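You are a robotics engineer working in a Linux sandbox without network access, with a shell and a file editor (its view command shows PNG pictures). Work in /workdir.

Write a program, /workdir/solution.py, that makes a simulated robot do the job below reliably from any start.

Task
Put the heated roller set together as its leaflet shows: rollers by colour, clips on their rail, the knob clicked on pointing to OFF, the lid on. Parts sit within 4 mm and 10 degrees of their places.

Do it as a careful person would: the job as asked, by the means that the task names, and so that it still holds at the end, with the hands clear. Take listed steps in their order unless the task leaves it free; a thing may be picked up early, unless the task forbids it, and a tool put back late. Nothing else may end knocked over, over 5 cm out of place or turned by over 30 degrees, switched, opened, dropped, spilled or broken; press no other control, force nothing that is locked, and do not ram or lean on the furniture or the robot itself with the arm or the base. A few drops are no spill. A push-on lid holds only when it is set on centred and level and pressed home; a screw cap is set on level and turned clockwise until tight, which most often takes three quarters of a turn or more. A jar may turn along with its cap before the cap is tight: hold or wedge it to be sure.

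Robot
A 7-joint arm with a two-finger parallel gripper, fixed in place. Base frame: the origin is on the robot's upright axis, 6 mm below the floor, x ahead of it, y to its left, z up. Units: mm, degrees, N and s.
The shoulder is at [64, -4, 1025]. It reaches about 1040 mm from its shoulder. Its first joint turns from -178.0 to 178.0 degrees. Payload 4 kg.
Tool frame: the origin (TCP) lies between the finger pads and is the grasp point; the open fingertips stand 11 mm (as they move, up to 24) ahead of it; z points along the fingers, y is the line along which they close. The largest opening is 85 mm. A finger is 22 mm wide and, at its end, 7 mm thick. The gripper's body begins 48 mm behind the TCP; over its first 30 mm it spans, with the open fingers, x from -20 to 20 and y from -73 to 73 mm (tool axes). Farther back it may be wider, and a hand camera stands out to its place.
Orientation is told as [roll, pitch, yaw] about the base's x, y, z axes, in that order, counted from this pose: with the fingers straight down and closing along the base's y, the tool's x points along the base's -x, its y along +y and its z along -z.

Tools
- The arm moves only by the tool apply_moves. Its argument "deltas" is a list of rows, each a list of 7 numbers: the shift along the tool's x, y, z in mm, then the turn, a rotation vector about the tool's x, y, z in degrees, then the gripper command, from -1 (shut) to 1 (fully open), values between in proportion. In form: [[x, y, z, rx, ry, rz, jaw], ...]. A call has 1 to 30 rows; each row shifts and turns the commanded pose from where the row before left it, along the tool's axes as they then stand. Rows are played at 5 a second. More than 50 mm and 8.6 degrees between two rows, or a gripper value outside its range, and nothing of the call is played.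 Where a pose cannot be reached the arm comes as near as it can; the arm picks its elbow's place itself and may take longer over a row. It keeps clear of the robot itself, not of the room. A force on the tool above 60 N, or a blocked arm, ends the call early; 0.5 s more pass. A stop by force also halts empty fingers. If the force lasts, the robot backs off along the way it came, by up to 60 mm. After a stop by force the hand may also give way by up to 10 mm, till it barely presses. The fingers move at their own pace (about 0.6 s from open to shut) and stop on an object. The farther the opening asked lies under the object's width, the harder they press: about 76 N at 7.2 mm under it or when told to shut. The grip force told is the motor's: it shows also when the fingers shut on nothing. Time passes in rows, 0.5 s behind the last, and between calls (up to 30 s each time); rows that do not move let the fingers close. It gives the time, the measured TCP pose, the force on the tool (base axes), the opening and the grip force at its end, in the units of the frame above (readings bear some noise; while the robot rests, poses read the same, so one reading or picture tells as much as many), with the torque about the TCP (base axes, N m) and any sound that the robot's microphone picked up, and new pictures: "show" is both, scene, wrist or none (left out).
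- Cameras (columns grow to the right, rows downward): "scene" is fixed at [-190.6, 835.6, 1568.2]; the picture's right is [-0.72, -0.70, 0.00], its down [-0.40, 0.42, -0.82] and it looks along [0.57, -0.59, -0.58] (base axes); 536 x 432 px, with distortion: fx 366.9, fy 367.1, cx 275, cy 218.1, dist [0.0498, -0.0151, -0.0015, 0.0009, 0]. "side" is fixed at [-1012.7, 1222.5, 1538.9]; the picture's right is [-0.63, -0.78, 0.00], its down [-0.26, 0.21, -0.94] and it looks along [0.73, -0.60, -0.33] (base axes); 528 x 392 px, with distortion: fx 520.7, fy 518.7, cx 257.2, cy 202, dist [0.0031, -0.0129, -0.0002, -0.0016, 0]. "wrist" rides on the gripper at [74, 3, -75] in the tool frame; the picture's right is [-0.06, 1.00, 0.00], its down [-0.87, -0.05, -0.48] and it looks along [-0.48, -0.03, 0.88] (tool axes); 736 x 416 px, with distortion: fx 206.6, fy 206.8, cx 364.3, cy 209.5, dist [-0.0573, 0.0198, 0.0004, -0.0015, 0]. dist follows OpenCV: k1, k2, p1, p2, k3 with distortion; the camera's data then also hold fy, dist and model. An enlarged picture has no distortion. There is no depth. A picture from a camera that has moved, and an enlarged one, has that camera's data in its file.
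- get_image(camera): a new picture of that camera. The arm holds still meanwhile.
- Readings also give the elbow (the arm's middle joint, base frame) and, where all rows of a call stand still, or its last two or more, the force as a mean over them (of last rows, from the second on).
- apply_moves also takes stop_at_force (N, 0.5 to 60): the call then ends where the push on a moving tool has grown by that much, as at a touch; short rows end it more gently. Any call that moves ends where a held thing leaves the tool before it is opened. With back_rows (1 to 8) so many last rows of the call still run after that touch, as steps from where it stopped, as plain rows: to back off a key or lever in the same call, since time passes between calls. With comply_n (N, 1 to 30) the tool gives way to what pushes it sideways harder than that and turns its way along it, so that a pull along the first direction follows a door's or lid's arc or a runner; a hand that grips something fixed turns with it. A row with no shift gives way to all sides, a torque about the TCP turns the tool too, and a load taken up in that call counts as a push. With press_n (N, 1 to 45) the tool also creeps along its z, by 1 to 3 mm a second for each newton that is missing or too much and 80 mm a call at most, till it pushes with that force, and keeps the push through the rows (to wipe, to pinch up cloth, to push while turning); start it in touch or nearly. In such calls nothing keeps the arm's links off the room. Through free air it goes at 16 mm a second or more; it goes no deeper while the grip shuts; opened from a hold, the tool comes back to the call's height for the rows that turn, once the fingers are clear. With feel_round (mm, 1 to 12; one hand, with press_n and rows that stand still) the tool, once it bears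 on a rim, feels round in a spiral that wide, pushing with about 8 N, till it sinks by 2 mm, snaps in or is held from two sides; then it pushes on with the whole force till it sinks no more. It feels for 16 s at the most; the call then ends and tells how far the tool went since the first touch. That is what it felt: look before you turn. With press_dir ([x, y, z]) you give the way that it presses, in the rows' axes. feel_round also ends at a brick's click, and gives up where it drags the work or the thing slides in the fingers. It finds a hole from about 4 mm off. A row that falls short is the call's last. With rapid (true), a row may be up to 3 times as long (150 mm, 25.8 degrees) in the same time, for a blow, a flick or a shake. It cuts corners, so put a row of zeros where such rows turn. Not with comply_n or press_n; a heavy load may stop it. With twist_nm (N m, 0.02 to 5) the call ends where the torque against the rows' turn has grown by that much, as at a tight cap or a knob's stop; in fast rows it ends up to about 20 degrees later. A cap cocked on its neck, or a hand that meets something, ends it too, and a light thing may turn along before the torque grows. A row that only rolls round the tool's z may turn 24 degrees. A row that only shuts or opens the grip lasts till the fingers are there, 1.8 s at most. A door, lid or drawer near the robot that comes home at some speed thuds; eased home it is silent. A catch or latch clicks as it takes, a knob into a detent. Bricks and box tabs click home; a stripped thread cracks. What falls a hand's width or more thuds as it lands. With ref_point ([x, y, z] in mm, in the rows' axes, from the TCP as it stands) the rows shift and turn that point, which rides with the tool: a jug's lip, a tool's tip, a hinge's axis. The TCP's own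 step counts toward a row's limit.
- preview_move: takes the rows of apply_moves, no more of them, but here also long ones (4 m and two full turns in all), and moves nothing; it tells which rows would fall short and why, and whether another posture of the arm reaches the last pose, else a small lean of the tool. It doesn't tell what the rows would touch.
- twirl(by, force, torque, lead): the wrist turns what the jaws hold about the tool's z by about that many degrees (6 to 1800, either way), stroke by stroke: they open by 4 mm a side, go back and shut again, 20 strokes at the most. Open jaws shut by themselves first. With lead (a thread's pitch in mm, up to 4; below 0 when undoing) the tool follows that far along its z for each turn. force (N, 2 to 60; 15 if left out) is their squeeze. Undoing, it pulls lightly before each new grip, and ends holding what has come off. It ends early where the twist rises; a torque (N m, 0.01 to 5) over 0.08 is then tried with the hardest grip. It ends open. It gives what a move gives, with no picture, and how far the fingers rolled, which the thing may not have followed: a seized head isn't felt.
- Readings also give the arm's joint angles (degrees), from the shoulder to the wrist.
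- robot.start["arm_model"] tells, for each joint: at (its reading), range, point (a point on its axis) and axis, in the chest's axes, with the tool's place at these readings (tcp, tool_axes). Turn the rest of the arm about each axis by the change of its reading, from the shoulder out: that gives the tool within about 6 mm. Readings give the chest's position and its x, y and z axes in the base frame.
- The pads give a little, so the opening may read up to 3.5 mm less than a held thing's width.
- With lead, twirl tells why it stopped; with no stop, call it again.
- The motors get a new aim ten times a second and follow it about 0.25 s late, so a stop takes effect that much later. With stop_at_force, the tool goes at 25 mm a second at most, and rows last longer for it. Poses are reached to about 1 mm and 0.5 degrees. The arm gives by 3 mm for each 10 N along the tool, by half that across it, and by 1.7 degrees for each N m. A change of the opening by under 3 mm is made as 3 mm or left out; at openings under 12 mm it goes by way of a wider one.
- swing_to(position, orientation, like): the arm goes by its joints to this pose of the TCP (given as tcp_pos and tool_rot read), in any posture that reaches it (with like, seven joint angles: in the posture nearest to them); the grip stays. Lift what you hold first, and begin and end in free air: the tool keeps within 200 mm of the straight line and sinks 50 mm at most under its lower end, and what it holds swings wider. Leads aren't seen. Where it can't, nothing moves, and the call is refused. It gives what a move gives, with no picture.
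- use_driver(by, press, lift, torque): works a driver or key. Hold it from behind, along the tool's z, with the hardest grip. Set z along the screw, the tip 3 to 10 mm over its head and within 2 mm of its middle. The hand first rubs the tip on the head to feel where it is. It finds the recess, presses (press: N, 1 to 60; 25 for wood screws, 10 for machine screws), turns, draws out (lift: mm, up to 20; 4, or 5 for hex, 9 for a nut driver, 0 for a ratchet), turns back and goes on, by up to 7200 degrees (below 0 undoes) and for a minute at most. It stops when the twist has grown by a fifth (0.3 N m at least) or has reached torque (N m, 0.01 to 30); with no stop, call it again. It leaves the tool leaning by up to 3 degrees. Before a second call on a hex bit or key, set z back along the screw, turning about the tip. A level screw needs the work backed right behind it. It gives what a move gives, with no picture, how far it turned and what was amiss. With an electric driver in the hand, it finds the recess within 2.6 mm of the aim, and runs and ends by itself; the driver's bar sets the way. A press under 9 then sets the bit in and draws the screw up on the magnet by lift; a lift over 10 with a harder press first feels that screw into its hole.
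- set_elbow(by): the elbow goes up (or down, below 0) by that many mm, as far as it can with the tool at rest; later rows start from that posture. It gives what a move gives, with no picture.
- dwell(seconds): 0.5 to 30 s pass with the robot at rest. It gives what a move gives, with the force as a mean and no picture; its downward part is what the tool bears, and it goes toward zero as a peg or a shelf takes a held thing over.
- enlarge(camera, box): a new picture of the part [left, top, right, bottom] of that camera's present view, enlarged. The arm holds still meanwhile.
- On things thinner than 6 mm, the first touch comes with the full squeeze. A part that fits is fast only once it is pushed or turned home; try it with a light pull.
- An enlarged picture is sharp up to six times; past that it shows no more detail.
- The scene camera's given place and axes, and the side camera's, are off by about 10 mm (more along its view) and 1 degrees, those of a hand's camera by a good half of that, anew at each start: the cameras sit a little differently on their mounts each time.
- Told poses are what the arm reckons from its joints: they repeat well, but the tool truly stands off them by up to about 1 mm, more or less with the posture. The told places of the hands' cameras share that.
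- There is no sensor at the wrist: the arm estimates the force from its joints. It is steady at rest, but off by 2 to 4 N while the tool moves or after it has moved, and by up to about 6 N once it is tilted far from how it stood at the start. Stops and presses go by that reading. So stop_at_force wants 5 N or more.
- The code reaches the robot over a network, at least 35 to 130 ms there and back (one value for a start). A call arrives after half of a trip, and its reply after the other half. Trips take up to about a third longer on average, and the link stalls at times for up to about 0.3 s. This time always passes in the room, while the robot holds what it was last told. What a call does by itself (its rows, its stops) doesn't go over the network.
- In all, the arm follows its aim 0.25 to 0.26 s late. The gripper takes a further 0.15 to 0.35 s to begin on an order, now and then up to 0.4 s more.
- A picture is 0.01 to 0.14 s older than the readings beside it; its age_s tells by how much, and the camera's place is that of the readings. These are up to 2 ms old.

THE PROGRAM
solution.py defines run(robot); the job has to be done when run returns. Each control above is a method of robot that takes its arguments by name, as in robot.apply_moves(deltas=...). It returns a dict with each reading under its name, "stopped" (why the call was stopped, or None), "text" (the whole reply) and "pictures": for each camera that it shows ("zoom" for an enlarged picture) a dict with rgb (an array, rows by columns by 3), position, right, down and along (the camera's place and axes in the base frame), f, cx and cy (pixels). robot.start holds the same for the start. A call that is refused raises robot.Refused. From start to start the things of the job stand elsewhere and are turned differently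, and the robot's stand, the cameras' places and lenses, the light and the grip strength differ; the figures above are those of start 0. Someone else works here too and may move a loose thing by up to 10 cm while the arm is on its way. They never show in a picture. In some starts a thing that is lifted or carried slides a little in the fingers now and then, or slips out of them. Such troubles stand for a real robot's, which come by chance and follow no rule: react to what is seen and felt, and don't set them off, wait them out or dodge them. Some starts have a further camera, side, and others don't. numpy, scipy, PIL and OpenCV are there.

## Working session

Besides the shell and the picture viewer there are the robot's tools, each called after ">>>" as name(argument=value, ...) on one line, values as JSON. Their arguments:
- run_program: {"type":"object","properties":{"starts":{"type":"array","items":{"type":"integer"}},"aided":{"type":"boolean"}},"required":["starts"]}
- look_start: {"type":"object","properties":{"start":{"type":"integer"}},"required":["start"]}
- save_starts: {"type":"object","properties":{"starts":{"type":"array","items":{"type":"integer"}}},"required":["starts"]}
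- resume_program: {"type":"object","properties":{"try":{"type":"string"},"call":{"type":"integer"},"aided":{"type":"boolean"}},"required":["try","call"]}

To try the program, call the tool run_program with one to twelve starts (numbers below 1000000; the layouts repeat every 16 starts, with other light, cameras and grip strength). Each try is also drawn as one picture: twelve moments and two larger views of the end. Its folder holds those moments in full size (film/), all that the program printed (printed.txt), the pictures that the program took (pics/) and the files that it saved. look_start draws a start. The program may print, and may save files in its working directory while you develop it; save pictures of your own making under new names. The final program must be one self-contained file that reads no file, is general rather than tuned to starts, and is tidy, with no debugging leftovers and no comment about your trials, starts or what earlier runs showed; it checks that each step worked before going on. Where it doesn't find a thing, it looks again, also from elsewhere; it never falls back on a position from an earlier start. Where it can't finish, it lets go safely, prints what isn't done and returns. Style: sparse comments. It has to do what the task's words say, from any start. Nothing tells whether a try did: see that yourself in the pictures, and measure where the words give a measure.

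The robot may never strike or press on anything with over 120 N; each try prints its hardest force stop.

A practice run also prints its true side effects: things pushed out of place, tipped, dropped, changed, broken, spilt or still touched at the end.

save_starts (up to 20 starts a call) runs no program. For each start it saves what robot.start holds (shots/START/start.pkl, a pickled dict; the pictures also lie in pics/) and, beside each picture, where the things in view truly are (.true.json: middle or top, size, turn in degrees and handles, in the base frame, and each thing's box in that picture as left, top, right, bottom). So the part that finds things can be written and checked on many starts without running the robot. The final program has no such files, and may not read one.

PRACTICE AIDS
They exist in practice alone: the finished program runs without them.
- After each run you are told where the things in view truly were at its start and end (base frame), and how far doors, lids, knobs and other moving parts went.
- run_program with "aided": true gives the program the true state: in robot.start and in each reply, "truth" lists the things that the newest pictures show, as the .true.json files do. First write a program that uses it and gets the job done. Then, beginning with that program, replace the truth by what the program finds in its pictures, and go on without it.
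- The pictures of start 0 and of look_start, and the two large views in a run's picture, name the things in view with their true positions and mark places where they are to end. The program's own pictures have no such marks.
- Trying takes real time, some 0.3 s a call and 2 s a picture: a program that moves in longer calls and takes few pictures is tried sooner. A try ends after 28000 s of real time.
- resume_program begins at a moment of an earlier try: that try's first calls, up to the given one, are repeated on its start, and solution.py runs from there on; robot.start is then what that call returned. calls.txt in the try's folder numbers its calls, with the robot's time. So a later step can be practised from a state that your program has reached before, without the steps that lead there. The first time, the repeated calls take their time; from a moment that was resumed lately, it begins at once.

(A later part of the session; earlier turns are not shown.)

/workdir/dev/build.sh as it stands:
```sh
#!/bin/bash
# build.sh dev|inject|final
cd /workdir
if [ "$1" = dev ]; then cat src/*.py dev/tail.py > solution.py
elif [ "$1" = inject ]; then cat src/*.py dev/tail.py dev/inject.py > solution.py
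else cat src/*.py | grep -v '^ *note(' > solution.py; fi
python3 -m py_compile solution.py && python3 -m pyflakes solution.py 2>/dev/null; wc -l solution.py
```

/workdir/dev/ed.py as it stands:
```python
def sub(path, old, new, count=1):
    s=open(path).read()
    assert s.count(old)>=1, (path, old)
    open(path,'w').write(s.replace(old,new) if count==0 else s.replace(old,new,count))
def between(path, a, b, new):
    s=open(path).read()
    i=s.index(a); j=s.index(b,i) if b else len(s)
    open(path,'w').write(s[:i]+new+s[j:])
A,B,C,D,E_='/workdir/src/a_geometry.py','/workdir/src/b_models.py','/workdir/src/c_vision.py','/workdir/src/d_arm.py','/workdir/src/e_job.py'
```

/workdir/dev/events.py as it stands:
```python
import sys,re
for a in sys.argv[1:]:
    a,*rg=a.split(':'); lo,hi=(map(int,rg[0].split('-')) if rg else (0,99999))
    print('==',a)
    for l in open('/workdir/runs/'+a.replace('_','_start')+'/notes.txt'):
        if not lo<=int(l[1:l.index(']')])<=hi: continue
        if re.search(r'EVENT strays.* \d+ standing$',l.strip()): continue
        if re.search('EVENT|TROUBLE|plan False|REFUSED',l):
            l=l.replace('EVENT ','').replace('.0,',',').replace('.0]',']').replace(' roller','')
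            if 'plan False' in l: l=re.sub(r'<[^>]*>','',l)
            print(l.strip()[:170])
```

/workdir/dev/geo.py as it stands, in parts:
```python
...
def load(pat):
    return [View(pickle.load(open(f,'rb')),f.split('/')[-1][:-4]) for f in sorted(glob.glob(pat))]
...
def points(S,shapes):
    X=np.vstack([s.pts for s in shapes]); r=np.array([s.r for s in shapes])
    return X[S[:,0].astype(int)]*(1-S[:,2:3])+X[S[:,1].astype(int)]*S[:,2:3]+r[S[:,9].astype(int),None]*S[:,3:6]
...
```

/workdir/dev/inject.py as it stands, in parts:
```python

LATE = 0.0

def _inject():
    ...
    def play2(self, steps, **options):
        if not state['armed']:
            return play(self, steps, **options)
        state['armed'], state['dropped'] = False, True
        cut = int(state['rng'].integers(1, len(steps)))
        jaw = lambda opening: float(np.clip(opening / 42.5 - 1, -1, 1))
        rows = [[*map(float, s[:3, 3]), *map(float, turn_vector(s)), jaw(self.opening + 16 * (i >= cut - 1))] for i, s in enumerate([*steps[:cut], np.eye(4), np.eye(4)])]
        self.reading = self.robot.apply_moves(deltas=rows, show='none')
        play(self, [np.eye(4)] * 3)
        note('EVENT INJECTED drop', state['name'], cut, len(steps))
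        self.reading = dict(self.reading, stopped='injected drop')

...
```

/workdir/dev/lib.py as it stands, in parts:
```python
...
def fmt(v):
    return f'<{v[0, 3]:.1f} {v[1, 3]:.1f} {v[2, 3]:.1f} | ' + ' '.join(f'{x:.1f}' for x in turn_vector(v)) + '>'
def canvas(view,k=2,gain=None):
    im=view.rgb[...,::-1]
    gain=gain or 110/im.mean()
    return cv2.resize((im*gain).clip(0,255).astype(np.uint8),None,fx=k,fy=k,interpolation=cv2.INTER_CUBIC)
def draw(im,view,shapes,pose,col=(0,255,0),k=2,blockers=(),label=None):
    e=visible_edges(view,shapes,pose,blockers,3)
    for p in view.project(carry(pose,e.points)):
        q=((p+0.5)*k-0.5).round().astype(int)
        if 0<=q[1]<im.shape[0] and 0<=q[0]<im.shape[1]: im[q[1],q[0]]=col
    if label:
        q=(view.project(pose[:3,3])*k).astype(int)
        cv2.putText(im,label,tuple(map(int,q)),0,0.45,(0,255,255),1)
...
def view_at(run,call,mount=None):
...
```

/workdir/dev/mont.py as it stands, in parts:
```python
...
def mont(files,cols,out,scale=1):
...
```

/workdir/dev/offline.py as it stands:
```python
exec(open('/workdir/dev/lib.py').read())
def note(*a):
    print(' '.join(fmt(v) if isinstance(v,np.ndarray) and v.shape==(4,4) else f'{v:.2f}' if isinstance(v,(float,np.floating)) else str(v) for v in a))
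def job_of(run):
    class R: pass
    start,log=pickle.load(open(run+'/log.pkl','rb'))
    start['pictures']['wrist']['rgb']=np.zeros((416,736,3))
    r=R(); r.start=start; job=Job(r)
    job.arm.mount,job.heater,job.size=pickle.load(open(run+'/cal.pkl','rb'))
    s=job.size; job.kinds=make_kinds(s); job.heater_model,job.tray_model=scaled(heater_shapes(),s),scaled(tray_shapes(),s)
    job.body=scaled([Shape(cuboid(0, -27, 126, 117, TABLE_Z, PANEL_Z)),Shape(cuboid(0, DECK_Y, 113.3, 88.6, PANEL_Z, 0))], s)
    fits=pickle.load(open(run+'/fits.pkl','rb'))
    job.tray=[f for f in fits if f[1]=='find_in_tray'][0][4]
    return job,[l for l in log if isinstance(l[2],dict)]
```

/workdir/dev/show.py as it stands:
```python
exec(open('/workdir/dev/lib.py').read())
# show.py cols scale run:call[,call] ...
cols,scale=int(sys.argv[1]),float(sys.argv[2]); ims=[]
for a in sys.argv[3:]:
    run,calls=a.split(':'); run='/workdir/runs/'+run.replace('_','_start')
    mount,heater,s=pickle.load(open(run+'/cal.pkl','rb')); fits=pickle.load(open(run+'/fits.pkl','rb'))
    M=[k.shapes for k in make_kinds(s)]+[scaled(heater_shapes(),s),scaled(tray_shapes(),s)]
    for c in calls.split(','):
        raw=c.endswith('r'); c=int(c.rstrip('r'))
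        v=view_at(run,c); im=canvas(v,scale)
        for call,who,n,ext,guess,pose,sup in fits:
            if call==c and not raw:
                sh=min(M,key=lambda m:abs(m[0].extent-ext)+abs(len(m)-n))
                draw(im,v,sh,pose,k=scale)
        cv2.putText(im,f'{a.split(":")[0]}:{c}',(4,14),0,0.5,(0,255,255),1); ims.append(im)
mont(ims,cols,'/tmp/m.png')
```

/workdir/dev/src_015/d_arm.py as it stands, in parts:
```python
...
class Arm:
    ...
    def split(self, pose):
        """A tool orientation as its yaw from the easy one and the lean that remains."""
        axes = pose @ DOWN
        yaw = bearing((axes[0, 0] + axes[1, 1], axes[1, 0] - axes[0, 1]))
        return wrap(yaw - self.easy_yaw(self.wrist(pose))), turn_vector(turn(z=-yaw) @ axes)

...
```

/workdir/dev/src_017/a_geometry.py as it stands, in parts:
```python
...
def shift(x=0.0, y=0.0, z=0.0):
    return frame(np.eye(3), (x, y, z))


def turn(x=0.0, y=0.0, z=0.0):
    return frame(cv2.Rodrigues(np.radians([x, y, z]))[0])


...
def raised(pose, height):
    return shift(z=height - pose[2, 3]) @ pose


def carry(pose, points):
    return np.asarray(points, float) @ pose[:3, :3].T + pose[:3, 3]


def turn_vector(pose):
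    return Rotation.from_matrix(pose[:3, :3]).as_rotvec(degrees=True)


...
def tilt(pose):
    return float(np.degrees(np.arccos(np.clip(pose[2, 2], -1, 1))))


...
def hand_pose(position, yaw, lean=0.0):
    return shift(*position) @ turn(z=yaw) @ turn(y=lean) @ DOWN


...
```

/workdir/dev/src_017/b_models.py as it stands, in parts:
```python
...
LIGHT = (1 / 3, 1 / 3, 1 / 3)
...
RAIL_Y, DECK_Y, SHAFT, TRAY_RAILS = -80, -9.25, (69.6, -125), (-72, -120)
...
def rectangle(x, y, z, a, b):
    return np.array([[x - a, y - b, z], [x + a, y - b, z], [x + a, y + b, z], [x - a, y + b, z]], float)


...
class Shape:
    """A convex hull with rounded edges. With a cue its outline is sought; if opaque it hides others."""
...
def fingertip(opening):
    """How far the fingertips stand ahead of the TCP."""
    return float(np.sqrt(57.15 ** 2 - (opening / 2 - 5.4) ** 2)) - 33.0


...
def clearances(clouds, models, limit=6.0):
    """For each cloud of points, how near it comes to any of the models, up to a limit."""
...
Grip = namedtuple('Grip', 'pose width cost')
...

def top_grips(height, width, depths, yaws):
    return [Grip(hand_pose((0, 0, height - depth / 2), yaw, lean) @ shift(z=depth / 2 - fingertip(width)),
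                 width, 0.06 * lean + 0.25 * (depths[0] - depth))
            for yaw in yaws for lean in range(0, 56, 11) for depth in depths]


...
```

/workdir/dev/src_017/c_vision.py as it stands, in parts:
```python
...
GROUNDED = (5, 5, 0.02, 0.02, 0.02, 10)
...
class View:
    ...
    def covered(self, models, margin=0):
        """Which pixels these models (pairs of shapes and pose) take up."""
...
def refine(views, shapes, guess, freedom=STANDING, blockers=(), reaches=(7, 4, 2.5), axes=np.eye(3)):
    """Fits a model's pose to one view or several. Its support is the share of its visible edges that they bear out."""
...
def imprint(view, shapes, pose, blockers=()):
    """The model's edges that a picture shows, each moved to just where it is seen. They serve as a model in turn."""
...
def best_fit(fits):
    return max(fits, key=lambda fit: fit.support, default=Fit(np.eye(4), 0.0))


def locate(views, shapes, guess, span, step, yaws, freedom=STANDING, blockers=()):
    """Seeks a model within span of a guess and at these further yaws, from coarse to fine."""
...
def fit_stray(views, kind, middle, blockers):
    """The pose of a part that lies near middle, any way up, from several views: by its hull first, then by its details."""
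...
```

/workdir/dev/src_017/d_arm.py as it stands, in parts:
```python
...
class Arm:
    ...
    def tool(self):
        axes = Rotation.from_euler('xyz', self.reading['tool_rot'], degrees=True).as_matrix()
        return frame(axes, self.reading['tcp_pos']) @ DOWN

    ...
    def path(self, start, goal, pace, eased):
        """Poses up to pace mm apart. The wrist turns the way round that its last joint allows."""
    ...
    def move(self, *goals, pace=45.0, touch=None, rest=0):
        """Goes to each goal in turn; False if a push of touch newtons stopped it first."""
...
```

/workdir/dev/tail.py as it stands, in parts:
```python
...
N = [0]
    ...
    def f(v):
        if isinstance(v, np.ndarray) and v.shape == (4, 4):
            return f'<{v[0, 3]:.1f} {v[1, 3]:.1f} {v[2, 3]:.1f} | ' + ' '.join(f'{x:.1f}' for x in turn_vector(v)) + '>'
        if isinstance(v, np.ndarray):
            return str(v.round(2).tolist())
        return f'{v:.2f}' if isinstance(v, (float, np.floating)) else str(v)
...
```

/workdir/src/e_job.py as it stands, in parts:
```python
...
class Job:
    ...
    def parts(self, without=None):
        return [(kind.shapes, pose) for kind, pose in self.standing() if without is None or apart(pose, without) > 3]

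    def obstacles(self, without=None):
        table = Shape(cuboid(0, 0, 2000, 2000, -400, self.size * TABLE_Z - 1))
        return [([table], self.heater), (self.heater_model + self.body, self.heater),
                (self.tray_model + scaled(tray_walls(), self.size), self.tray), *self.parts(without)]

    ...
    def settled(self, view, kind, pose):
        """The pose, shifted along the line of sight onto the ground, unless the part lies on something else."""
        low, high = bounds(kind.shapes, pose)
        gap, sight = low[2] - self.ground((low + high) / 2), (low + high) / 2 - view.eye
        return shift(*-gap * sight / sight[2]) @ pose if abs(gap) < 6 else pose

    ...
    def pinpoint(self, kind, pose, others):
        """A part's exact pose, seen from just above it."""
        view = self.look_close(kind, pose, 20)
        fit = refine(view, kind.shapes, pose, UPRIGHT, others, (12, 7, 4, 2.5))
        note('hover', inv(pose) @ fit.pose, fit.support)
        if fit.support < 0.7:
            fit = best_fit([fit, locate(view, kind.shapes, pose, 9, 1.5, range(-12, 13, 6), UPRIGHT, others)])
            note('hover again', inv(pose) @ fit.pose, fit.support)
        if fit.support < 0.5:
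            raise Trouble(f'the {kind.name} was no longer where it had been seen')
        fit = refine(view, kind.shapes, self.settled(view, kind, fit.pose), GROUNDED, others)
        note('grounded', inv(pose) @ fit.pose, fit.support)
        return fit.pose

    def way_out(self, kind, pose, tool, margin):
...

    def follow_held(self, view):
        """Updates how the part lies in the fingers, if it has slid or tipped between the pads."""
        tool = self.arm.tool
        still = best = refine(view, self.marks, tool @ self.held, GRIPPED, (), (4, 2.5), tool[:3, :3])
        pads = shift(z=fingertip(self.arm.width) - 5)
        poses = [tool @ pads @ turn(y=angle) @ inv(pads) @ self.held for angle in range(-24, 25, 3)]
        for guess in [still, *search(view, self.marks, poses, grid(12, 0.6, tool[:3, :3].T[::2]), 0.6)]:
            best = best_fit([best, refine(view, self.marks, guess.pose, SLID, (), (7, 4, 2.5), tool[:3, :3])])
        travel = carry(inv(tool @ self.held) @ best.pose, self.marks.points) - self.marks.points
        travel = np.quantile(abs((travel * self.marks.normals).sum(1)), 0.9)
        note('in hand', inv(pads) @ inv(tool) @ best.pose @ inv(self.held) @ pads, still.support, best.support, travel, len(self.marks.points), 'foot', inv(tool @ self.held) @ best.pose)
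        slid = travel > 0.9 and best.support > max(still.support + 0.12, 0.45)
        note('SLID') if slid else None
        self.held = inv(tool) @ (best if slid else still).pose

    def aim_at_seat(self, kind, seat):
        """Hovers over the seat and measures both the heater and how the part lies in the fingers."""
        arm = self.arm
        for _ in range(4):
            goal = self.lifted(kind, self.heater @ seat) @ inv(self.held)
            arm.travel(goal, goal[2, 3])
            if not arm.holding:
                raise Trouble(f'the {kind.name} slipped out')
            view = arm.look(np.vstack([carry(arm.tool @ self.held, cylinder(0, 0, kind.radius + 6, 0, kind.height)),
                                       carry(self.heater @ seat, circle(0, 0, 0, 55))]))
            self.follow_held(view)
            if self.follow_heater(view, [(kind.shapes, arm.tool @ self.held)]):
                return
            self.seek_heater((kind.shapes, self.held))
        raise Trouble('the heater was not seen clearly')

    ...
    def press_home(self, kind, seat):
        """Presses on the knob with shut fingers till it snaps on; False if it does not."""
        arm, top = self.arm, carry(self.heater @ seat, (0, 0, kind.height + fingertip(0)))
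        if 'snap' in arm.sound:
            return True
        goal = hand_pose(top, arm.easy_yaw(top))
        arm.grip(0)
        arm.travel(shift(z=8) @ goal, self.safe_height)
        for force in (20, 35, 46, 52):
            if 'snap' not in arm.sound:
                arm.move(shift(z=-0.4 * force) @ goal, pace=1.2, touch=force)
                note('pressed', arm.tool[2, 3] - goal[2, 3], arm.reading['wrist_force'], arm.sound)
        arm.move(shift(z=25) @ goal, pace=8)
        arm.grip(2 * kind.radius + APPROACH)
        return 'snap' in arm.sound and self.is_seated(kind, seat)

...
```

```bash
cd /workdir && cat > /tmp/e.py <<'E'
exec(open('/workdir/dev/ed.py').read())
sub(B,'''def top_grips(height, width, depths, yaws):
    return [Grip(hand_pose((0, 0, height - depth / 2), yaw, lean) @ shift(z=depth / 2 - fingertip(width)),
                 width, 0.06 * lean + 0.25 * (depths[0] - depth))''','''def top_grips(height, width, depths, yaws):
    """Leaning and shallow grips cost more, and so do the yaws at which a roller is apt to spin between the pads."""
    return [Grip(hand_pose((0, 0, height - depth / 2), yaw, lean) @ shift(z=depth / 2 - fingertip(width)),
                 width, 0.06 * lean + 0.25 * (depths[0] - depth) + 1.5 * (yaw % 90 in (30, 60)))''')
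sub(E_,'''    def follow_held(self, view):
        """Updates how the part lies in the fingers, if it has slid or tipped between the pads."""
''','''    def follow_spin(self, view, kind):
        """Updates how far a held roller has spun about its axis, which its slot shows."""
        if 'roller' in kind.name:
            pose = self.arm.tool @ self.held
            fit = locate(view, kind.shapes[-1:], pose, 4, 0.6, range(-20, 21, 4))
            note('spin', inv(pose) @ fit.pose, fit.support)
            if fit.support > 0.6:
                spin = turn(z=turn_vector(inv(pose) @ fit.pose)[2])
                outline = norm(self.marks.points[:, :2], axis=1) > 0.8 * kind.radius
                for column in self.marks[:3]:
                    column[outline] = carry(inv(spin), column[outline])
                self.held = self.held @ spin

    def follow_slide(self, view):
        """Updates how the part lies in the fingers, if it has slid or tipped between the pads."""
''')
sub(E_,"            self.follow_held(view)\n","            self.follow_spin(view, kind)\n            self.follow_slide(view)\n")
between(E_,"        for force in (20, 35, 46, 52):","        arm.move(shift(z=25) @ goal, pace=8)","""        for depth in np.arange(5, 40, 2.5):
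            if 'snap' not in arm.sound and norm(arm.reading['wrist_force']) < 49:
                arm.move(shift(z=-depth) @ goal, pace=1.2, touch=25)
                note('pressed', arm.tool[2, 3] - goal[2, 3], arm.reading['wrist_force'], arm.sound)
""")
E
python3 /tmp/e.py; dev/build.sh dev; cat > /tmp/t.py <<'E'
exec(open('/workdir/dev/offline.py').read())
import time
out=pickle.load(open('/tmp/spin.pkl','rb'))
pr=note; R=[]
def note(*a): R.append(a)
t=time.time(); n=0
for o in out:
    if o[0]=='knob' or '017' not in o[7] and '016' not in o[7]: continue
    run='/workdir/runs/'+o[7].strip('/'); call=o[8]
    job,log=job_of(run); fits=pickle.load(open(run+'/fits.pkl','rb')); L=open(run+'/notes.txt').read().split('\n')
    kind=[k for k in job.kinds if k.name[:4]==o[0]][0]
    pose=[f for f in fits if f[0]==call and f[1]=='pick'][0][5]
    v=view_at(run,call); job.held=inv(v.tool)@pose; job.marks=imprint(v,kind.shapes,pose)
    i=[k for k,l in enumerate(L) if l.startswith(f'[{call}] reference')][0]; ih=[l for l in L[i:i+4] if 'in hand' in l]
    v=view_at(run,int(ih[0][1:].split(']')[0])); job.arm.reading=v.reading; R.clear()
    job.follow_spin(v,kind); job.follow_slide(v); n+=1
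    s=turn_vector(R[0][1])[2]
    if abs(s)>1.8 or R[0][2]<0.7 or len(R)>2: print(o[7],call,o[0],o[1],'spin %.1f %.2f'%(s,R[0][2]),'still %.2f best %.2f travel %.2f'%R[1][2:5],len(R)>2)
print(n,(time.time()-t)/n)
E
python3 /tmp/t.py
```

```text
1498 solution.py
016_start27 40 purp 0 spin 6.5 1.00 still 0.89 best 0.89 travel 1.07 False
016_start27 72 purp 15 spin -2.1 0.84 still 0.38 best 0.92 travel 1.94 True
017_start20 119 pink 120 spin -3.0 0.94 still 0.85 best 0.94 travel 0.37 False
017_start20 135 pink 30 spin 8.8 1.00 still 0.44 best 0.97 travel 0.59 False
017_start21 170 teal 45 spin -0.7 0.97 still 0.59 best 0.87 travel 0.97 True
017_start23 29 purp 30 spin 0.2 0.51 still 0.85 best 0.86 travel 0.52 False
017_start23 61 purp 30 spin 3.7 1.00 still 0.99 best 0.99 travel 0.05 False
017_start23 93 purp 0 spin 1.4 0.55 still 0.87 best 0.89 travel 0.45 False
017_start24 71 purp 120 spin -3.4 0.94 still 0.91 best 0.91 travel 0.38 False
017_start25 103 pink 60 spin 3.5 1.00 still 0.97 best 0.99 travel 0.63 False
017_start25 201 teal 120 spin -6.5 0.90 still 0.80 best 0.87 travel 0.47 False
017_start28 60 purp 30 spin 3.7 1.00 still 0.84 best 0.88 travel 0.20 False
017_start28 126 pink 75 spin -0.4 0.65 still 0.83 best 0.87 travel 0.29 False
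017_start28 142 pink 45 spin -1.9 1.00 still 0.85 best 0.85 travel 0.30 False
017_start28 238 teal 90 spin -0.1 0.69 still 0.84 best 0.86 travel 0.20 False
017_start29 39 purp 30 spin 4.2 1.00 still 0.97 best 0.97 travel 0.02 False
138 1.7350859417431597
```

```bash
cd /workdir && cat > dev/ends.py <<'E'
import sys,glob,cv2,numpy as np,re,os
# last picture of each try (lid check)
ims=[]
for run in sorted(glob.glob(f'/workdir/runs/{sys.argv[1]}*'),key=lambda r:int(r.split('start')[-1])):
    fs=sorted(glob.glob(run+'/pics/*_zoom.png'),key=lambda f:int(os.path.basename(f).split('_')[0]))
    for k in map(int,sys.argv[3:]):
        im=cv2.imread(fs[k]); w=int(sys.argv[2]); im=cv2.resize(im,(w,int(w*416/736)),interpolation=cv2.INTER_AREA)
        cv2.putText(im,run.split('start')[-1],(4,14),0,0.5,(0,255,255),1); ims.append(im)
c=1472//int(sys.argv[2])
while len(ims)%c: ims.append(ims[0]*0)
cv2.imwrite('/tmp/m.png',np.vstack([np.hstack(ims[i:i+c]) for i in range(0,len(ims),c)]))
E
python3 dev/ends.py 017 368 -6 -1
```

```text
(no output)
```

View /tmp/m.png

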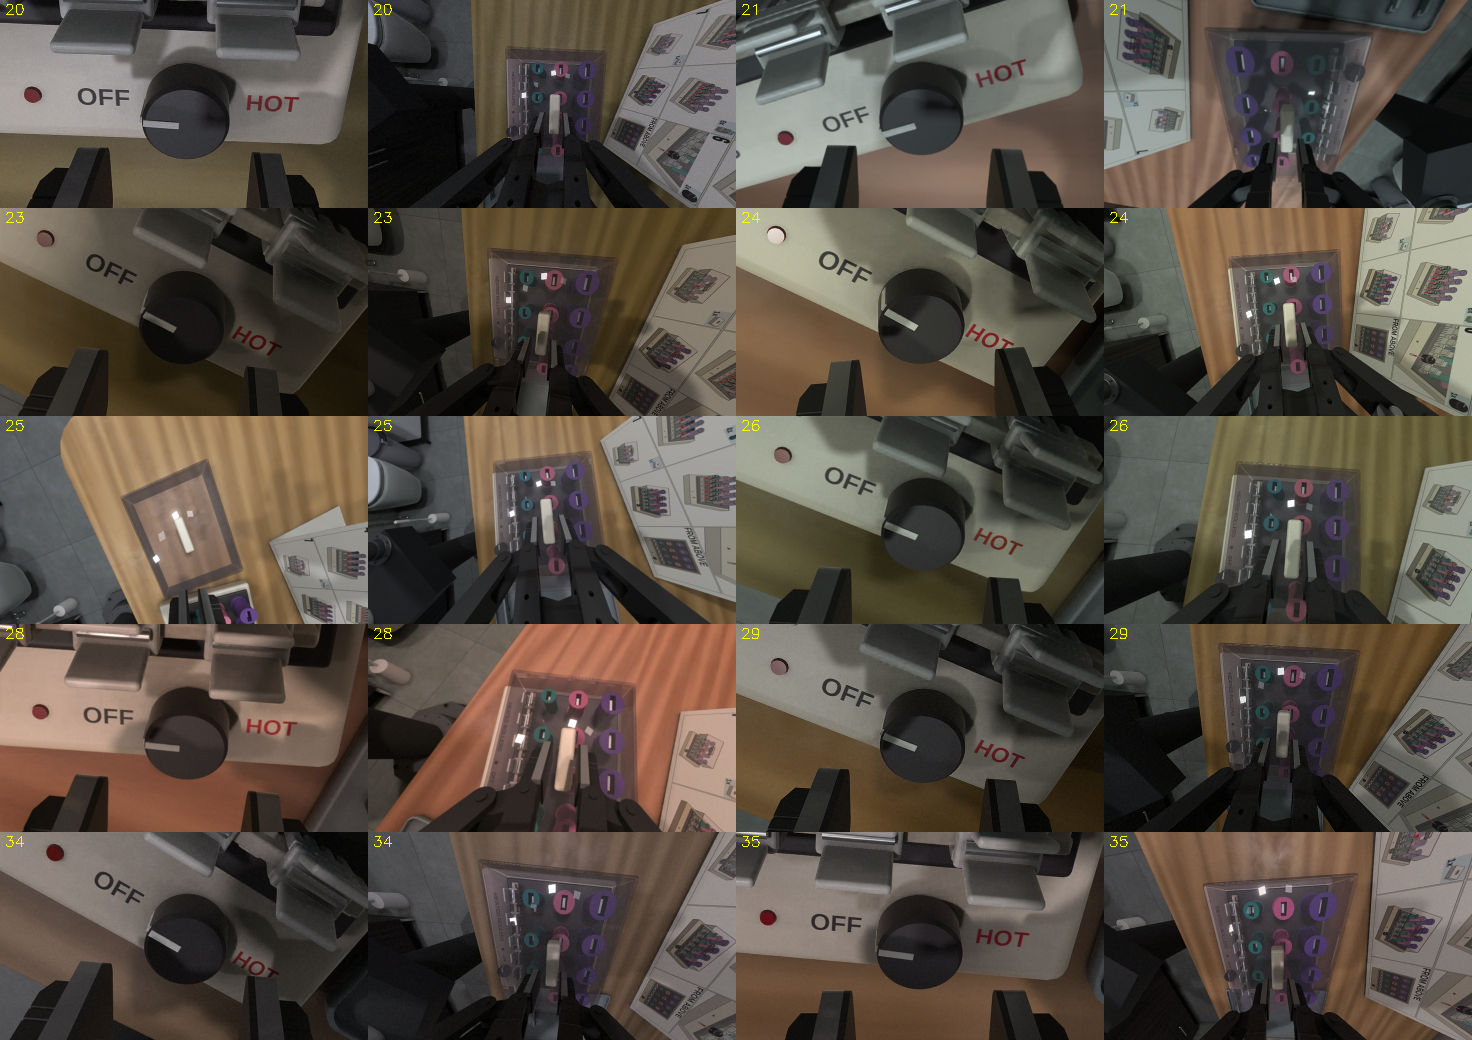

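```bash
cd /workdir && grep -B3 -h "TROUBLE.*left the tool" runs/0*/notes.txt | grep -vE "  !" | cut -c1-170; grep -E "^\[(18[6-9]|19[0-9]|2[0-3][0-9])\]" runs/016_start27/notes.txt | grep -E "spot|stray|hover|plan|grounded|gripped|reference" | cut -c1-130
```

```text
[54] gripped <-0.1 -0.0 0.0 | 0.0 0.1 -0.0> -1.60 21.50 [28.3, 50.0, 5.0, 90.1, -5.8, 40.1, -89.7]
[55] reference <0.1 0.1 0.0 | -0.0 -0.0 0.0> 0.70
[57] TROUBLE stopped in row 30: the held thing left the tool; the commanded pose is now the measured one <408.0 432.9 849.3 | 109.7 142.5 -0.2> 27.80
--
[184] gripped <-0.8 -0.3 -0.8 | -0.0 0.1 0.1> -0.47 31.60 [31.2, 54.8, -19.4, 80.1, 21.2, 48.6, -18.5]
[185] reference <-0.1 0.6 -0.0 | 0.0 0.0 -0.0> 0.61
[186] TROUBLE stopped in row 4: the held thing left the tool; the commanded pose is now the measured one <336.5 101.5 47.4 | -128.5 -125.8 -0.2> 15.60
--
[411] gripped <0.8 0.2 0.0 | -0.1 0.2 -0.2> 0.46 67.50 [72.1, 63.2, -25.8, 53.0, -8.1, 50.2, 67.1]
[412] reference <0.2 -0.0 -0.0 | 0.0 0.0 0.0> 0.73
[413] TROUBLE stopped in row 4: the held thing left the tool; the commanded pose is now the measured one <-268.2 -29.4 81.0 | 6.3 -146.8 1.7> 8.10
[202]   spot [504.8, 348.0, 703.11] 0.78
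[206] EVENT stray teal roller [370.0, 101.0, -28.0] 81 0.63
[206] plan False <-17.6 0.0 53.2 | 155.9 -0.0 90.0> 1.50 4.97 4.92 5.39 <248.7 92.3 -38.7 | 0.0 0.0 80.3>
[208] hover <0.9 0.3 1.7 | 2.3 0.0 -0.4> 0.50
[208] hover again <0.9 0.3 1.7 | 2.3 0.0 -0.4> 0.50
[219]   spot [502.37, 350.37, 703.11] 0.83
[219]   spot [530.37, 338.37, 703.11] 0.52
[223] EVENT stray teal roller [371.0, 101.0, -29.0] 88 0.93
[223] plan False <18.7 -0.0 48.6 | -163.1 0.0 76.1> 2.65 3.61 4.96 2.67 <373.1 -79.1 -38.7 | 0.0 0.0 -9.7>
[225] hover <-1.8 -0.0 -0.6 | 0.5 0.0 -0.0> 0.82
[225] grounded <1.3 -0.4 -0.9 | 0.4 0.0 -0.0> 0.49
[227] gripped <-0.3 0.2 0.9 | -0.1 -0.1 0.1> -0.47 31.80 [-10.1, 89.6, -71.1, 67.3, 37.3, 64.8, 88.1]
[228] reference <0.2 -0.3 0.0 | 0.0 -0.0 -0.0> 0.51
[237] plan True <0.0 0.0 63.2 | 68.9 -166.3 -0.0> 0.00 5.00 5.00 7.00 <-25.9 -40.7 0.0 | 0.0 0.0 0.0>
[239] hover <0.4 0.4 0.4 | -0.0 0.0 0.3> 0.86
[239] grounded <0.6 0.5 0.0 | -0.0 0.0 0.3> 0.87
```

```bash
cd /workdir && cat > /tmp/e.py <<'E'
exec(open('/workdir/dev/ed.py').read())
sub(E_,'''        fit = refine(view, kind.shapes, self.settled(view, kind, fit.pose), GROUNDED, others)
        note('grounded', inv(pose) @ fit.pose, fit.support)
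        return fit.pose
''','''        grounded = refine(view, kind.shapes, self.settled(view, kind, fit.pose), GROUNDED, others)
        note('grounded', inv(pose) @ grounded.pose, grounded.support)
        return grounded.pose if grounded.support > fit.support - 0.25 else fit.pose
''')
I='/workdir/dev/inject.py'
sub(I,"cut = int(state['rng'].integers(1, len(steps)))","cut = int(state['rng'].integers(1, len(steps))) if state['rng'].random() < 0.6 else 1")
sub(I,"LATE = 0.0","LATE = 1")
E
python3 /tmp/e.py; dev/build.sh inject
```

```text
1543 solution.py
```

>>> run_program(starts=[3], aided=true)

```text
start 3: the program ran to its end; ended at 2185 s after 557 calls; force stops 0; side effects: none; picture: runs/018_start3/film.png
truly, at the start (base frame, mm): roller heater middle [323.0, 463.0, 723.0], turned -42.0 degrees; large hair roller middle [579.0, 401.0, 712.0], turned -116.0 degrees; large hair roller middle [584.0, 241.0, 712.0], turned -137.0 degrees; large hair roller middle [576.0, 326.0, 712.0], turned 36.0 degrees; large hair roller middle [522.0, 425.0, 712.0], turned 80.0 degrees; medium hair roller middle [443.0, 360.0, 712.0], turned 173.0 degrees; medium hair roller middle [647.0, 293.0, 712.0], turned 160.0 degrees; medium hair roller middle [532.0, 335.0, 712.0], turned -40.0 degrees; medium hair roller middle [543.0, 278.0, 712.0], turned -125.0 degrees; small hair roller middle [621.0, 363.0, 712.0], turned 116.0 degrees; small hair roller middle [470.0, 309.0, 712.0], turned -8.0 degrees; small hair roller middle [508.0, 371.0, 712.0], turned 130.0 degrees; small hair roller middle [623.0, 263.0, 712.0], turned 137.0 degrees; roller clip middle [367.0, 273.0, 703.0], turned 150.0 degrees; roller clip middle [416.0, 228.0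, 703.0], turned 125.0 degrees; roller clip middle [452.0, 194.0, 703.0], turned 134.0 degrees
truly, at the end (base frame, mm): roller heater middle [323.0, 463.0, 723.0], turned -42.0 degrees; large hair roller middle [429.0, 465.0, 750.0], turned 138.0 degrees; large hair roller middle [354.0, 534.0, 750.0], turned 137.0 degrees; large hair roller middle [316.0, 568.0, 750.0], turned -42.0 degrees; large hair roller middle [391.0, 499.0, 750.0], turned -42.0 degrees; medium hair roller middle [283.0, 533.0, 750.0], turned 137.0 degrees; medium hair roller middle [397.0, 430.0, 750.0], turned 137.0 degrees; medium hair roller middle [322.0, 499.0, 750.0], turned -42.0 degrees; medium hair roller middle [359.0, 464.0, 750.0], turned 137.0 degrees; small hair roller middle [370.0, 400.0, 750.0], turned 137.0 degrees; small hair roller middle [294.0, 469.0, 750.0], turned 138.0 degrees; small hair roller middle [256.0, 504.0, 750.0], turned 137.0 degrees; small hair roller middle [332.0, 435.0, 750.0], turned 137.0 degrees; roller clip middle [326.0, 396.0, 743.0], turned 139.0 degrees; roller clip middle [392.0, 245.0, 695.0], turned 1.0 degrees; roller clip middle [302.0, 418.0, 743.0], turned 138.0 degrees
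Stopped: no clip was found that could be gripped.
Not done: 1 x clip, 1 x knob, 1 x lid.
```

```bash
cd /workdir && python3 dev/digest.py 018 | grep -v EVENT | cut -c1-150; python3 dev/events.py 018_3 | cut -c1-110 | head -24; grep "spot" runs/018_start3/notes.txt | head -8; python3 dev/events.py 018_3 | grep -c stray
```

```text
== 018_start3 checks 23 [557] real 2804 cpu 1213 | Stopped: no clip was found that could be gripped.
Not done: 1 x clip, 1 x knob, 1 x lid.
   ref x -0.4..0.2 y 0.4+-0.4 sup>=0.40; still>=0.35 gain<=0.57 travel<=1.2; entry err max 1.3
   [42] in hand <0.2 -0.3 1.5 | -0.0 -0.0 -0.7> 0.46 0.95 1.21 179 foot <0.1 0.4 -1.5 | -0.0 0.0 0.7>
   [250] in hand <-1.5 0.5 3.6 | -0.0 0.3 0.4> 0.35 0.92 1.01 136 foot <-0.5 1.3 -3.6 | -0.3 0.0 -0.4>
   [253] inserted False gap 13.73 <0.2 -0.4 13.7 | 0.1 0.0 -0.1> [-1.3, 0.2, 1.4]
   [271] TROUBLE injected drop <226.2 -135.8 47.4 | 140.9 111.8 0.2> 11.60
   [273] CHECK clip <0.2 0.1 -0.0 | 0.2 0.0 -1.9> 0.24
   [275] CHECK clip <1.0 -0.9 -0.0 | 0.0 -0.0 0.0> 0.25
   [277] CHECK clip <-0.1 -1.0 0.0 | 0.0 0.0 -0.2> 0.21
   [331] TROUBLE injected drop <159.4 -136.3 47.6 | -111.7 -141.0 0.0> 11.60
   [333] CHECK clip <-0.9 -0.3 -0.0 | -0.0 0.0 0.3> 0.36
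   [335] CHECK clip <0.5 -0.9 -0.0 | 0.0 -0.0 0.7> 0.22
   [337] CHECK clip <0.1 -0.9 0.0 | 0.0 0.0 -0.0> 0.18
   [387] TROUBLE the clip was no longer where it had been seen <209.1 -125.9 34.4 | 132.3 121.9 -0.2> 24.40
   [394] TROUBLE the clip was no longer where it had been seen <210.3 -126.2 34.0 | -136.4 -117.3 -0.1> 24.40
   [403] TROUBLE the clip was no longer where it had been seen <207.5 -129.3 34.1 | 131.6 122.7 0.1> 24.40
== 018_3
[271] INJECTED drop clip 1 14
[271] TROUBLE injected drop <226.2 -135.8 47.4 | 140.9 111.8 0.2> 11.60
[289] stray clip [71, -586, -705] 0 0.00
[293] stray clip [157, -261, -30] 9 0.31
[297] stray clip [71, -586, -705] 0 0.00
[301] stray clip [249, -254, -19] 100 0.23
[305] stray clip [71, -586, -705] 0 0.00
[321] RECOVERED
[331] INJECTED drop clip 1 12
[331] TROUBLE injected drop <159.4 -136.3 47.6 | -111.7 -141.0 0.0> 11.60
[349] stray clip [70, -586, -705] 0 0.00
[353] stray clip [70, -586, -705] 0 0.00
[357] stray clip [70, -586, -705] 0 0.00
[361] stray clip [112, -264, -28] 15 0.25
[365] stray clip [174, -102, -0] 46 0.21
[381] RECOVERED
[387] TROUBLE the clip was no longer where it had been seen <209.1 -125.9 34.4 | 132.3 121.9 -0.2> 24.40
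[394] TROUBLE the clip was no longer where it had been seen <210.3 -126.2 34.0 | -136.4 -117.3 -0.1> 24.40
[403] TROUBLE the clip was no longer where it had been seen <207.5 -129.3 34.1 | 131.6 122.7 0.1> 24.40
[422] stray clip [70, -585, -705] 0 0.00
[426] stray clip [70, -585, -705] 0 0.00
[430] stray clip [161, -101, -36] 0 0.26
[436] stray clip [254, -108, -17] 44 0.23
[285]   spot [396.5, 239.8, 689.19] 0.76
[285]   spot [296.5, 163.8, 689.19] 0.78
[285]   spot [380.5, 335.8, 689.19] 0.72
[285]   spot [348.5, 151.8, 689.19] 0.62
[285]   spot [344.5, 327.8, 724.17] 0.63
[285]   spot [336.5, 207.8, 689.19] 0.54
[285]   spot [364.5, 179.8, 689.19] 0.52
[345]   spot [387.0, 253.4, 693.24] 0.71
40
```

```bash
cd /workdir && python3 dev/show.py 3 0.6 018_3:285r,287r,289r,347r,349r,387r; grep -E "^\[(279|339|383|384|385|387)\]" runs/018_start3/notes.txt | cut -c1-120
```

```text
[279] found clip 0.76 0.74
[279] tray <1.3 0.4 0.0 | 0.0 -0.0 -0.8> 0.48
[339] found clip 0.69
[339] tray <1.2 0.4 -0.0 | 0.0 0.0 -0.8> 0.51
[383] found clip
[383] tray <1.6 0.3 0.1 | 0.0 -0.0 -0.8> 0.46
[385] found clip 0.63
[385] tray <-0.5 -0.1 -0.2 | -0.0 0.0 0.0> 0.74
[385] plan True <0.0 0.0 52.1 | 127.3 -127.3 -0.0> 0.75 5.00 1.00 1.45 <77.8 -73.2 1.8 | 0.0 0.0 180.0>
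[387] hover <0.4 1.1 -0.1 | -0.0 0.0 4.9> 0.30
[387] hover again <6.3 1.9 0.1 | -0.0 -0.0 3.9> 0.35
[387] TROUBLE the clip was no longer where it had been seen <209.1 -125.9 34.4 | 132.3 121.9 -0.2> 24.40
```

View /tmp/m.png

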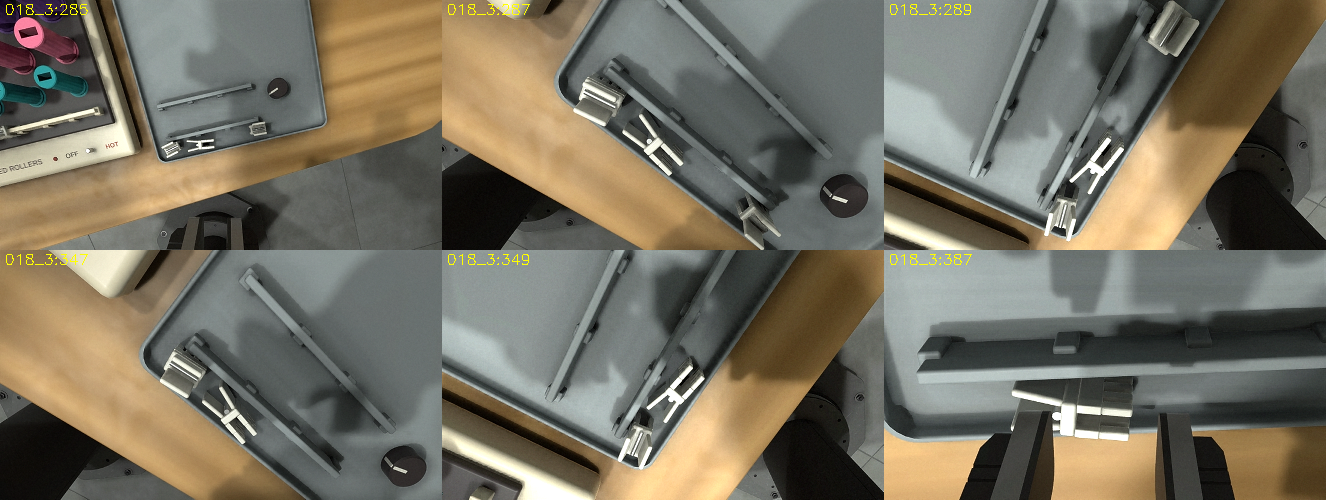

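```bash
cd /workdir && cat >> dev/offline.py <<'E'

def at_state(run,call):
    run='/workdir/runs/'+run.replace('_','_start'); job,log=job_of(run)
    s=[s for s in pickle.load(open(run+'/states.pkl','rb')) if s['call']==call][0]
    job.heater,job.tray,job.loose=s['heater'],s['tray'],s['loose']
    K={k.name:k for k in job.kinds}; job.placed=[(K[n],p) for n,p in s['placed']]
    calls=[i+1 for i,l in enumerate(log[:call]) if l[0]=='enlarge'][-2:]
    views=[view_at(run,c) for c in calls]
    for v in views: v.clear&=~v.covered(job.parts(),2)
    job.arm.reading=views[-1].reading
    return job,K[s['kind']],s['place'],views
E
cat > /tmp/t.py <<'E'
exec(open('/workdir/dev/offline.py').read())
import time
job,kind,spot,views=at_state('018_3',289)
_r=refine; F=[]
def refine(*a,**k):
    f=_r(*a,**k); F.append(f); return f
t=time.time(); fit=fit_stray(views,kind,spot,job.obstacles()); print(time.time()-t)
inner = np.vstack([kind.hull.middle + share * (kind.hull.points - kind.hull.middle) for share in (0.3, 0.8)])
for f in F[:6]: print(carry(inv(job.heater)@f.pose,kind.hull.middle).round(),round(tilt(f.pose)),round(f.support,2),[float(clearances([carry(f.pose,inner)],[o])[0].round(1)) for o in job.obstacles()[:3]])
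ims=[]
for v in views:
    im=canvas(v,1); draw(im,v,kind.shapes,best_fit(F).pose,k=1); draw(im,v,job.tray_model,job.tray,k=1); ims.append(im)
mont(ims,2,'/tmp/m.png')
E
python3 /tmp/t.py
```

```text
27.418840169906616
[ 199. -144.  -30.] 103 0.58 [3.8, 6.0, -1.8]
[ 192. -141.  -27.] 63 0.54 [3.3, 6.0, -1.3]
[ 194. -143.  -35.] 91 0.68 [0.2, 6.0, -1.7]
[ 197. -143.  -28.] 50 0.47 [0.3, 6.0, -1.7]
[ 197. -144.  -36.] 117 0.64 [-5.0, 6.0, -1.8]
[ 197. -143.  -28.] 91 0.58 [6.0, 6.0, -1.6]
```

View /tmp/m.png

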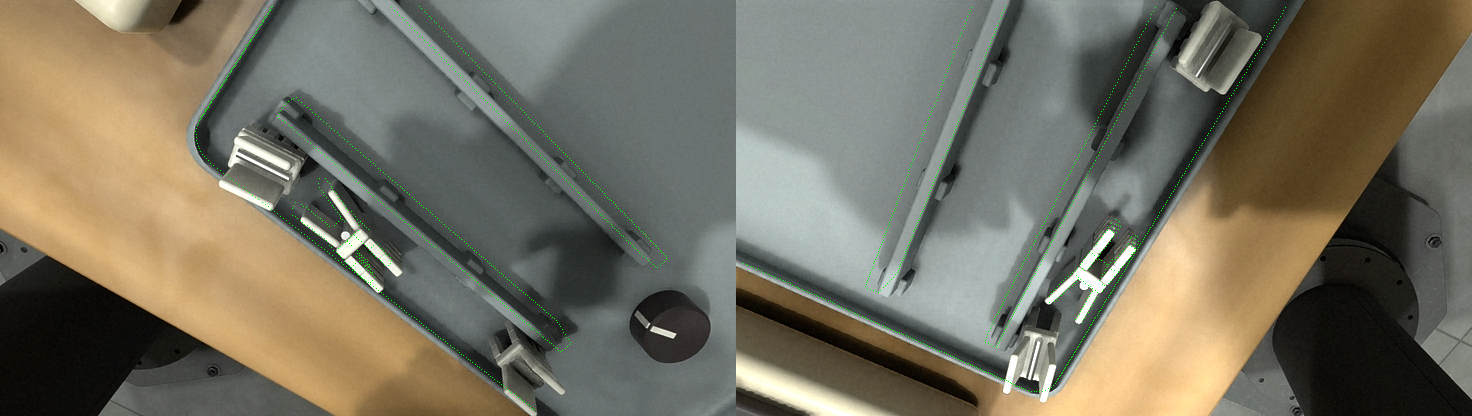

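```bash
cd /workdir && cat > /tmp/t.py <<'E'
exec(open('/workdir/dev/offline.py').read())
import glob
for run in sorted(glob.glob('/workdir/runs/017*')):
    job,log=job_of(run); fits=pickle.load(open(run+'/fits.pkl','rb')); s=job.size
    calls=[f[0] for f in fits if f[1]=='find_in_tray']
    first=[i+1 for i,l in enumerate(log[:calls[0]-1]) if l[0]=='enlarge'][-1]
    last=[f[0] for f in fits if f[1]=='pinpoint' and f[2]==13][-3:]
    views=[view_at(run,c) for c in (first,calls[11],calls[-2] if len(calls)<21 else calls[18],*last)]
    rim=refine(views[:3],job.tray_model[:1],job.tray,(10,10,5,.02,.02,20),(),(12,8,5,3,2.5))
    out=[fmt(inv(job.tray)@rim.pose),'%.2f'%rim.support]
    for k in (1,2):
        f=refine(views[2:],job.tray_model[k:k+1],job.tray,(10,10,5,.02,.02,20),(),(30,20,12,8,5,3,2.5))
        out+=[((carry(inv(rim.pose)@f.pose,job.tray_model[k].middle)+(0,0,rim.pose[2,3]-job.tray[2,3]))/s).round(1).tolist(),'%.2f'%f.support]
    print(run[-2:],'%.3f'%s,*out)
E
python3 /tmp/t.py; grep -h "seek tray" runs/017*/notes.txt runs/018*/notes.txt | cut -c1-90
```

```text
20 0.983 <-0.3 -1.5 2.0 | 0.0 0.0 0.5> 0.94 [-38.3, -70.2, 14.5] 0.00 [-38.7, -114.3, 22.9] 0.49
21 0.920 <0.0 -2.3 -4.3 | -0.0 0.0 1.2> 0.92 [-39.5, -68.7, 14.5] 0.00 [-42.9, -117.3, 11.3] 0.48
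23 0.921 <-0.9 -1.3 2.2 | 0.0 -0.0 -0.7> 0.65 [-37.1, -70.6, 15.3] 0.45 [-35.6, -111.7, 24.1] 0.50
24 0.973 <1.1 -0.6 2.7 | -0.0 0.0 0.1> 0.98 [-39.2, -71.3, 14.5] 0.00 [-41.4, -124.8, -0.4] 0.55
25 0.996 <-0.7 3.2 2.3 | 0.0 0.0 -0.7> 0.75 [-38.4, -78.7, 14.8] 0.46 [-35.8, -123.6, 14.5] 0.00
26 0.894 <0.7 -0.5 2.0 | -0.0 -0.0 0.1> 0.95 [-38.8, -71.4, 14.5] 0.00 [-38.1, -118.5, 13.2] 0.60
28 0.883 <0.2 -0.2 1.6 | 0.0 0.0 -0.0> 0.85 [-38.2, -71.8, 14.5] 0.00 [-36.2, -118.4, 13.5] 0.41
29 0.922 <0.4 -0.4 2.1 | -0.0 0.0 0.0> 0.97 [-42.6, -79.1, -0.2] 0.41 [-41.3, -117.6, 21.0] 0.54
34 0.886 <-0.4 -0.2 1.7 | -0.0 0.0 0.1> 0.87 [-37.7, -71.7, 14.5] 0.00 [-42.6, -124.6, 0.0] 0.36
35 0.914 <-1.9 -0.3 2.0 | 0.0 0.0 1.1> 0.95 [-37.3, -71.0, 14.5] 0.00 [-37.2, -124.9, -0.3] 0.49
[16] seek tray <289.0 -86.7 -45.9 | 0.0 -0.0 -0.0> 0.76
[16] seek tray <260.8 -101.0 -43.0 | -0.0 0.0 -6.7> 0.71
[16] seek tray <282.8 -72.3 -43.0 | 0.0 -0.0 9.6> 0.53
[235] seek tray <274.3 -33.8 -43.0 | 0.0 -0.0 8.3> 0.78
[333] seek tray <273.9 -34.0 -43.0 | -0.0 -0.0 8.4> 0.80
[16] seek tray <273.1 -52.8 -45.4 | -0.0 -0.0 3.2> 0.75
[16] seek tray <296.3 -45.4 -46.5 | 0.0 -0.0 5.0> 0.46
[116] seek tray <292.3 -3.0 -46.5 | 0.0 -0.0 4.5> 0.74
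[16] seek tray <260.2 -28.9 -41.7 | 0.0 -0.0 -2.0> 0.70
[228] seek tray <259.9 -29.1 -41.7 | 0.0 -0.0 -1.9> 0.86
[16] seek tray <251.4 -111.9 -41.2 | -0.0 -0.0 -14.6> 0.62
[16] seek tray <280.6 -22.7 -43.0 | 0.0 -0.0 8.7> 0.73
[16] seek tray <245.6 10.7 -41.3 | 0.0 -0.0 -0.1> 0.84
[16] seek tray <256.1 -12.1 -42.7 | -0.0 -0.0 -1.5> 0.68
[16] seek tray <254.6 -11.6 -42.8 | -0.0 -0.0 -0.5> 0.75
```

```bash
cd /workdir && cat > /tmp/t.py <<'E'
exec(open('/workdir/dev/offline.py').read())
run='/workdir/runs/018_start3'
job,log=job_of(run); s=job.size
views=[view_at(run,c) for c in (383,385,285,287,289,347,349,387)]
rim=refine(views[:7],job.tray_model[:1],job.tray,(10,10,5,.02,.02,20),(),(12,8,5,3,2.5)); print(fmt(inv(job.tray)@rim.pose),rim.support)
base=raised(rim.pose,job.tray[2,3])
for k in (1,2):
  for cue in (LIGHT,):
    top=[Shape(s*rectangle(-38,TRAY_RAILS[k-1],24.5,69.5,2.3),cue,opaque=False)]
    f=refine(views[:7],top,base,(10,10,5,.02,.02,20),(),(12,8,5,3,2.5))
    print((carry(inv(base)@f.pose,top[0].middle)/s).round(1),turn_vector(inv(base)@f.pose).round(1),f.support)
ims=[]
for v in (views[0],views[3]):
    im=canvas(v,1); draw(im,v,job.tray_model[1:],base,k=1);draw(im,v,job.tray_model[:1],rim.pose,k=1); ims.append(im)
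mont(ims,2,'/tmp/m.png')
E
python3 /tmp/t.py
```

```text
<0.3 -0.9 1.2 | 0.0 -0.0 -0.0> 0.8013959390862944
[-40.7 -74.7  18.7] [-0. -0. -0.] 0.8903420523138833
[ -40.4 -123.7   20.1] [-0. -0. -0.] 0.8765670202507232
```

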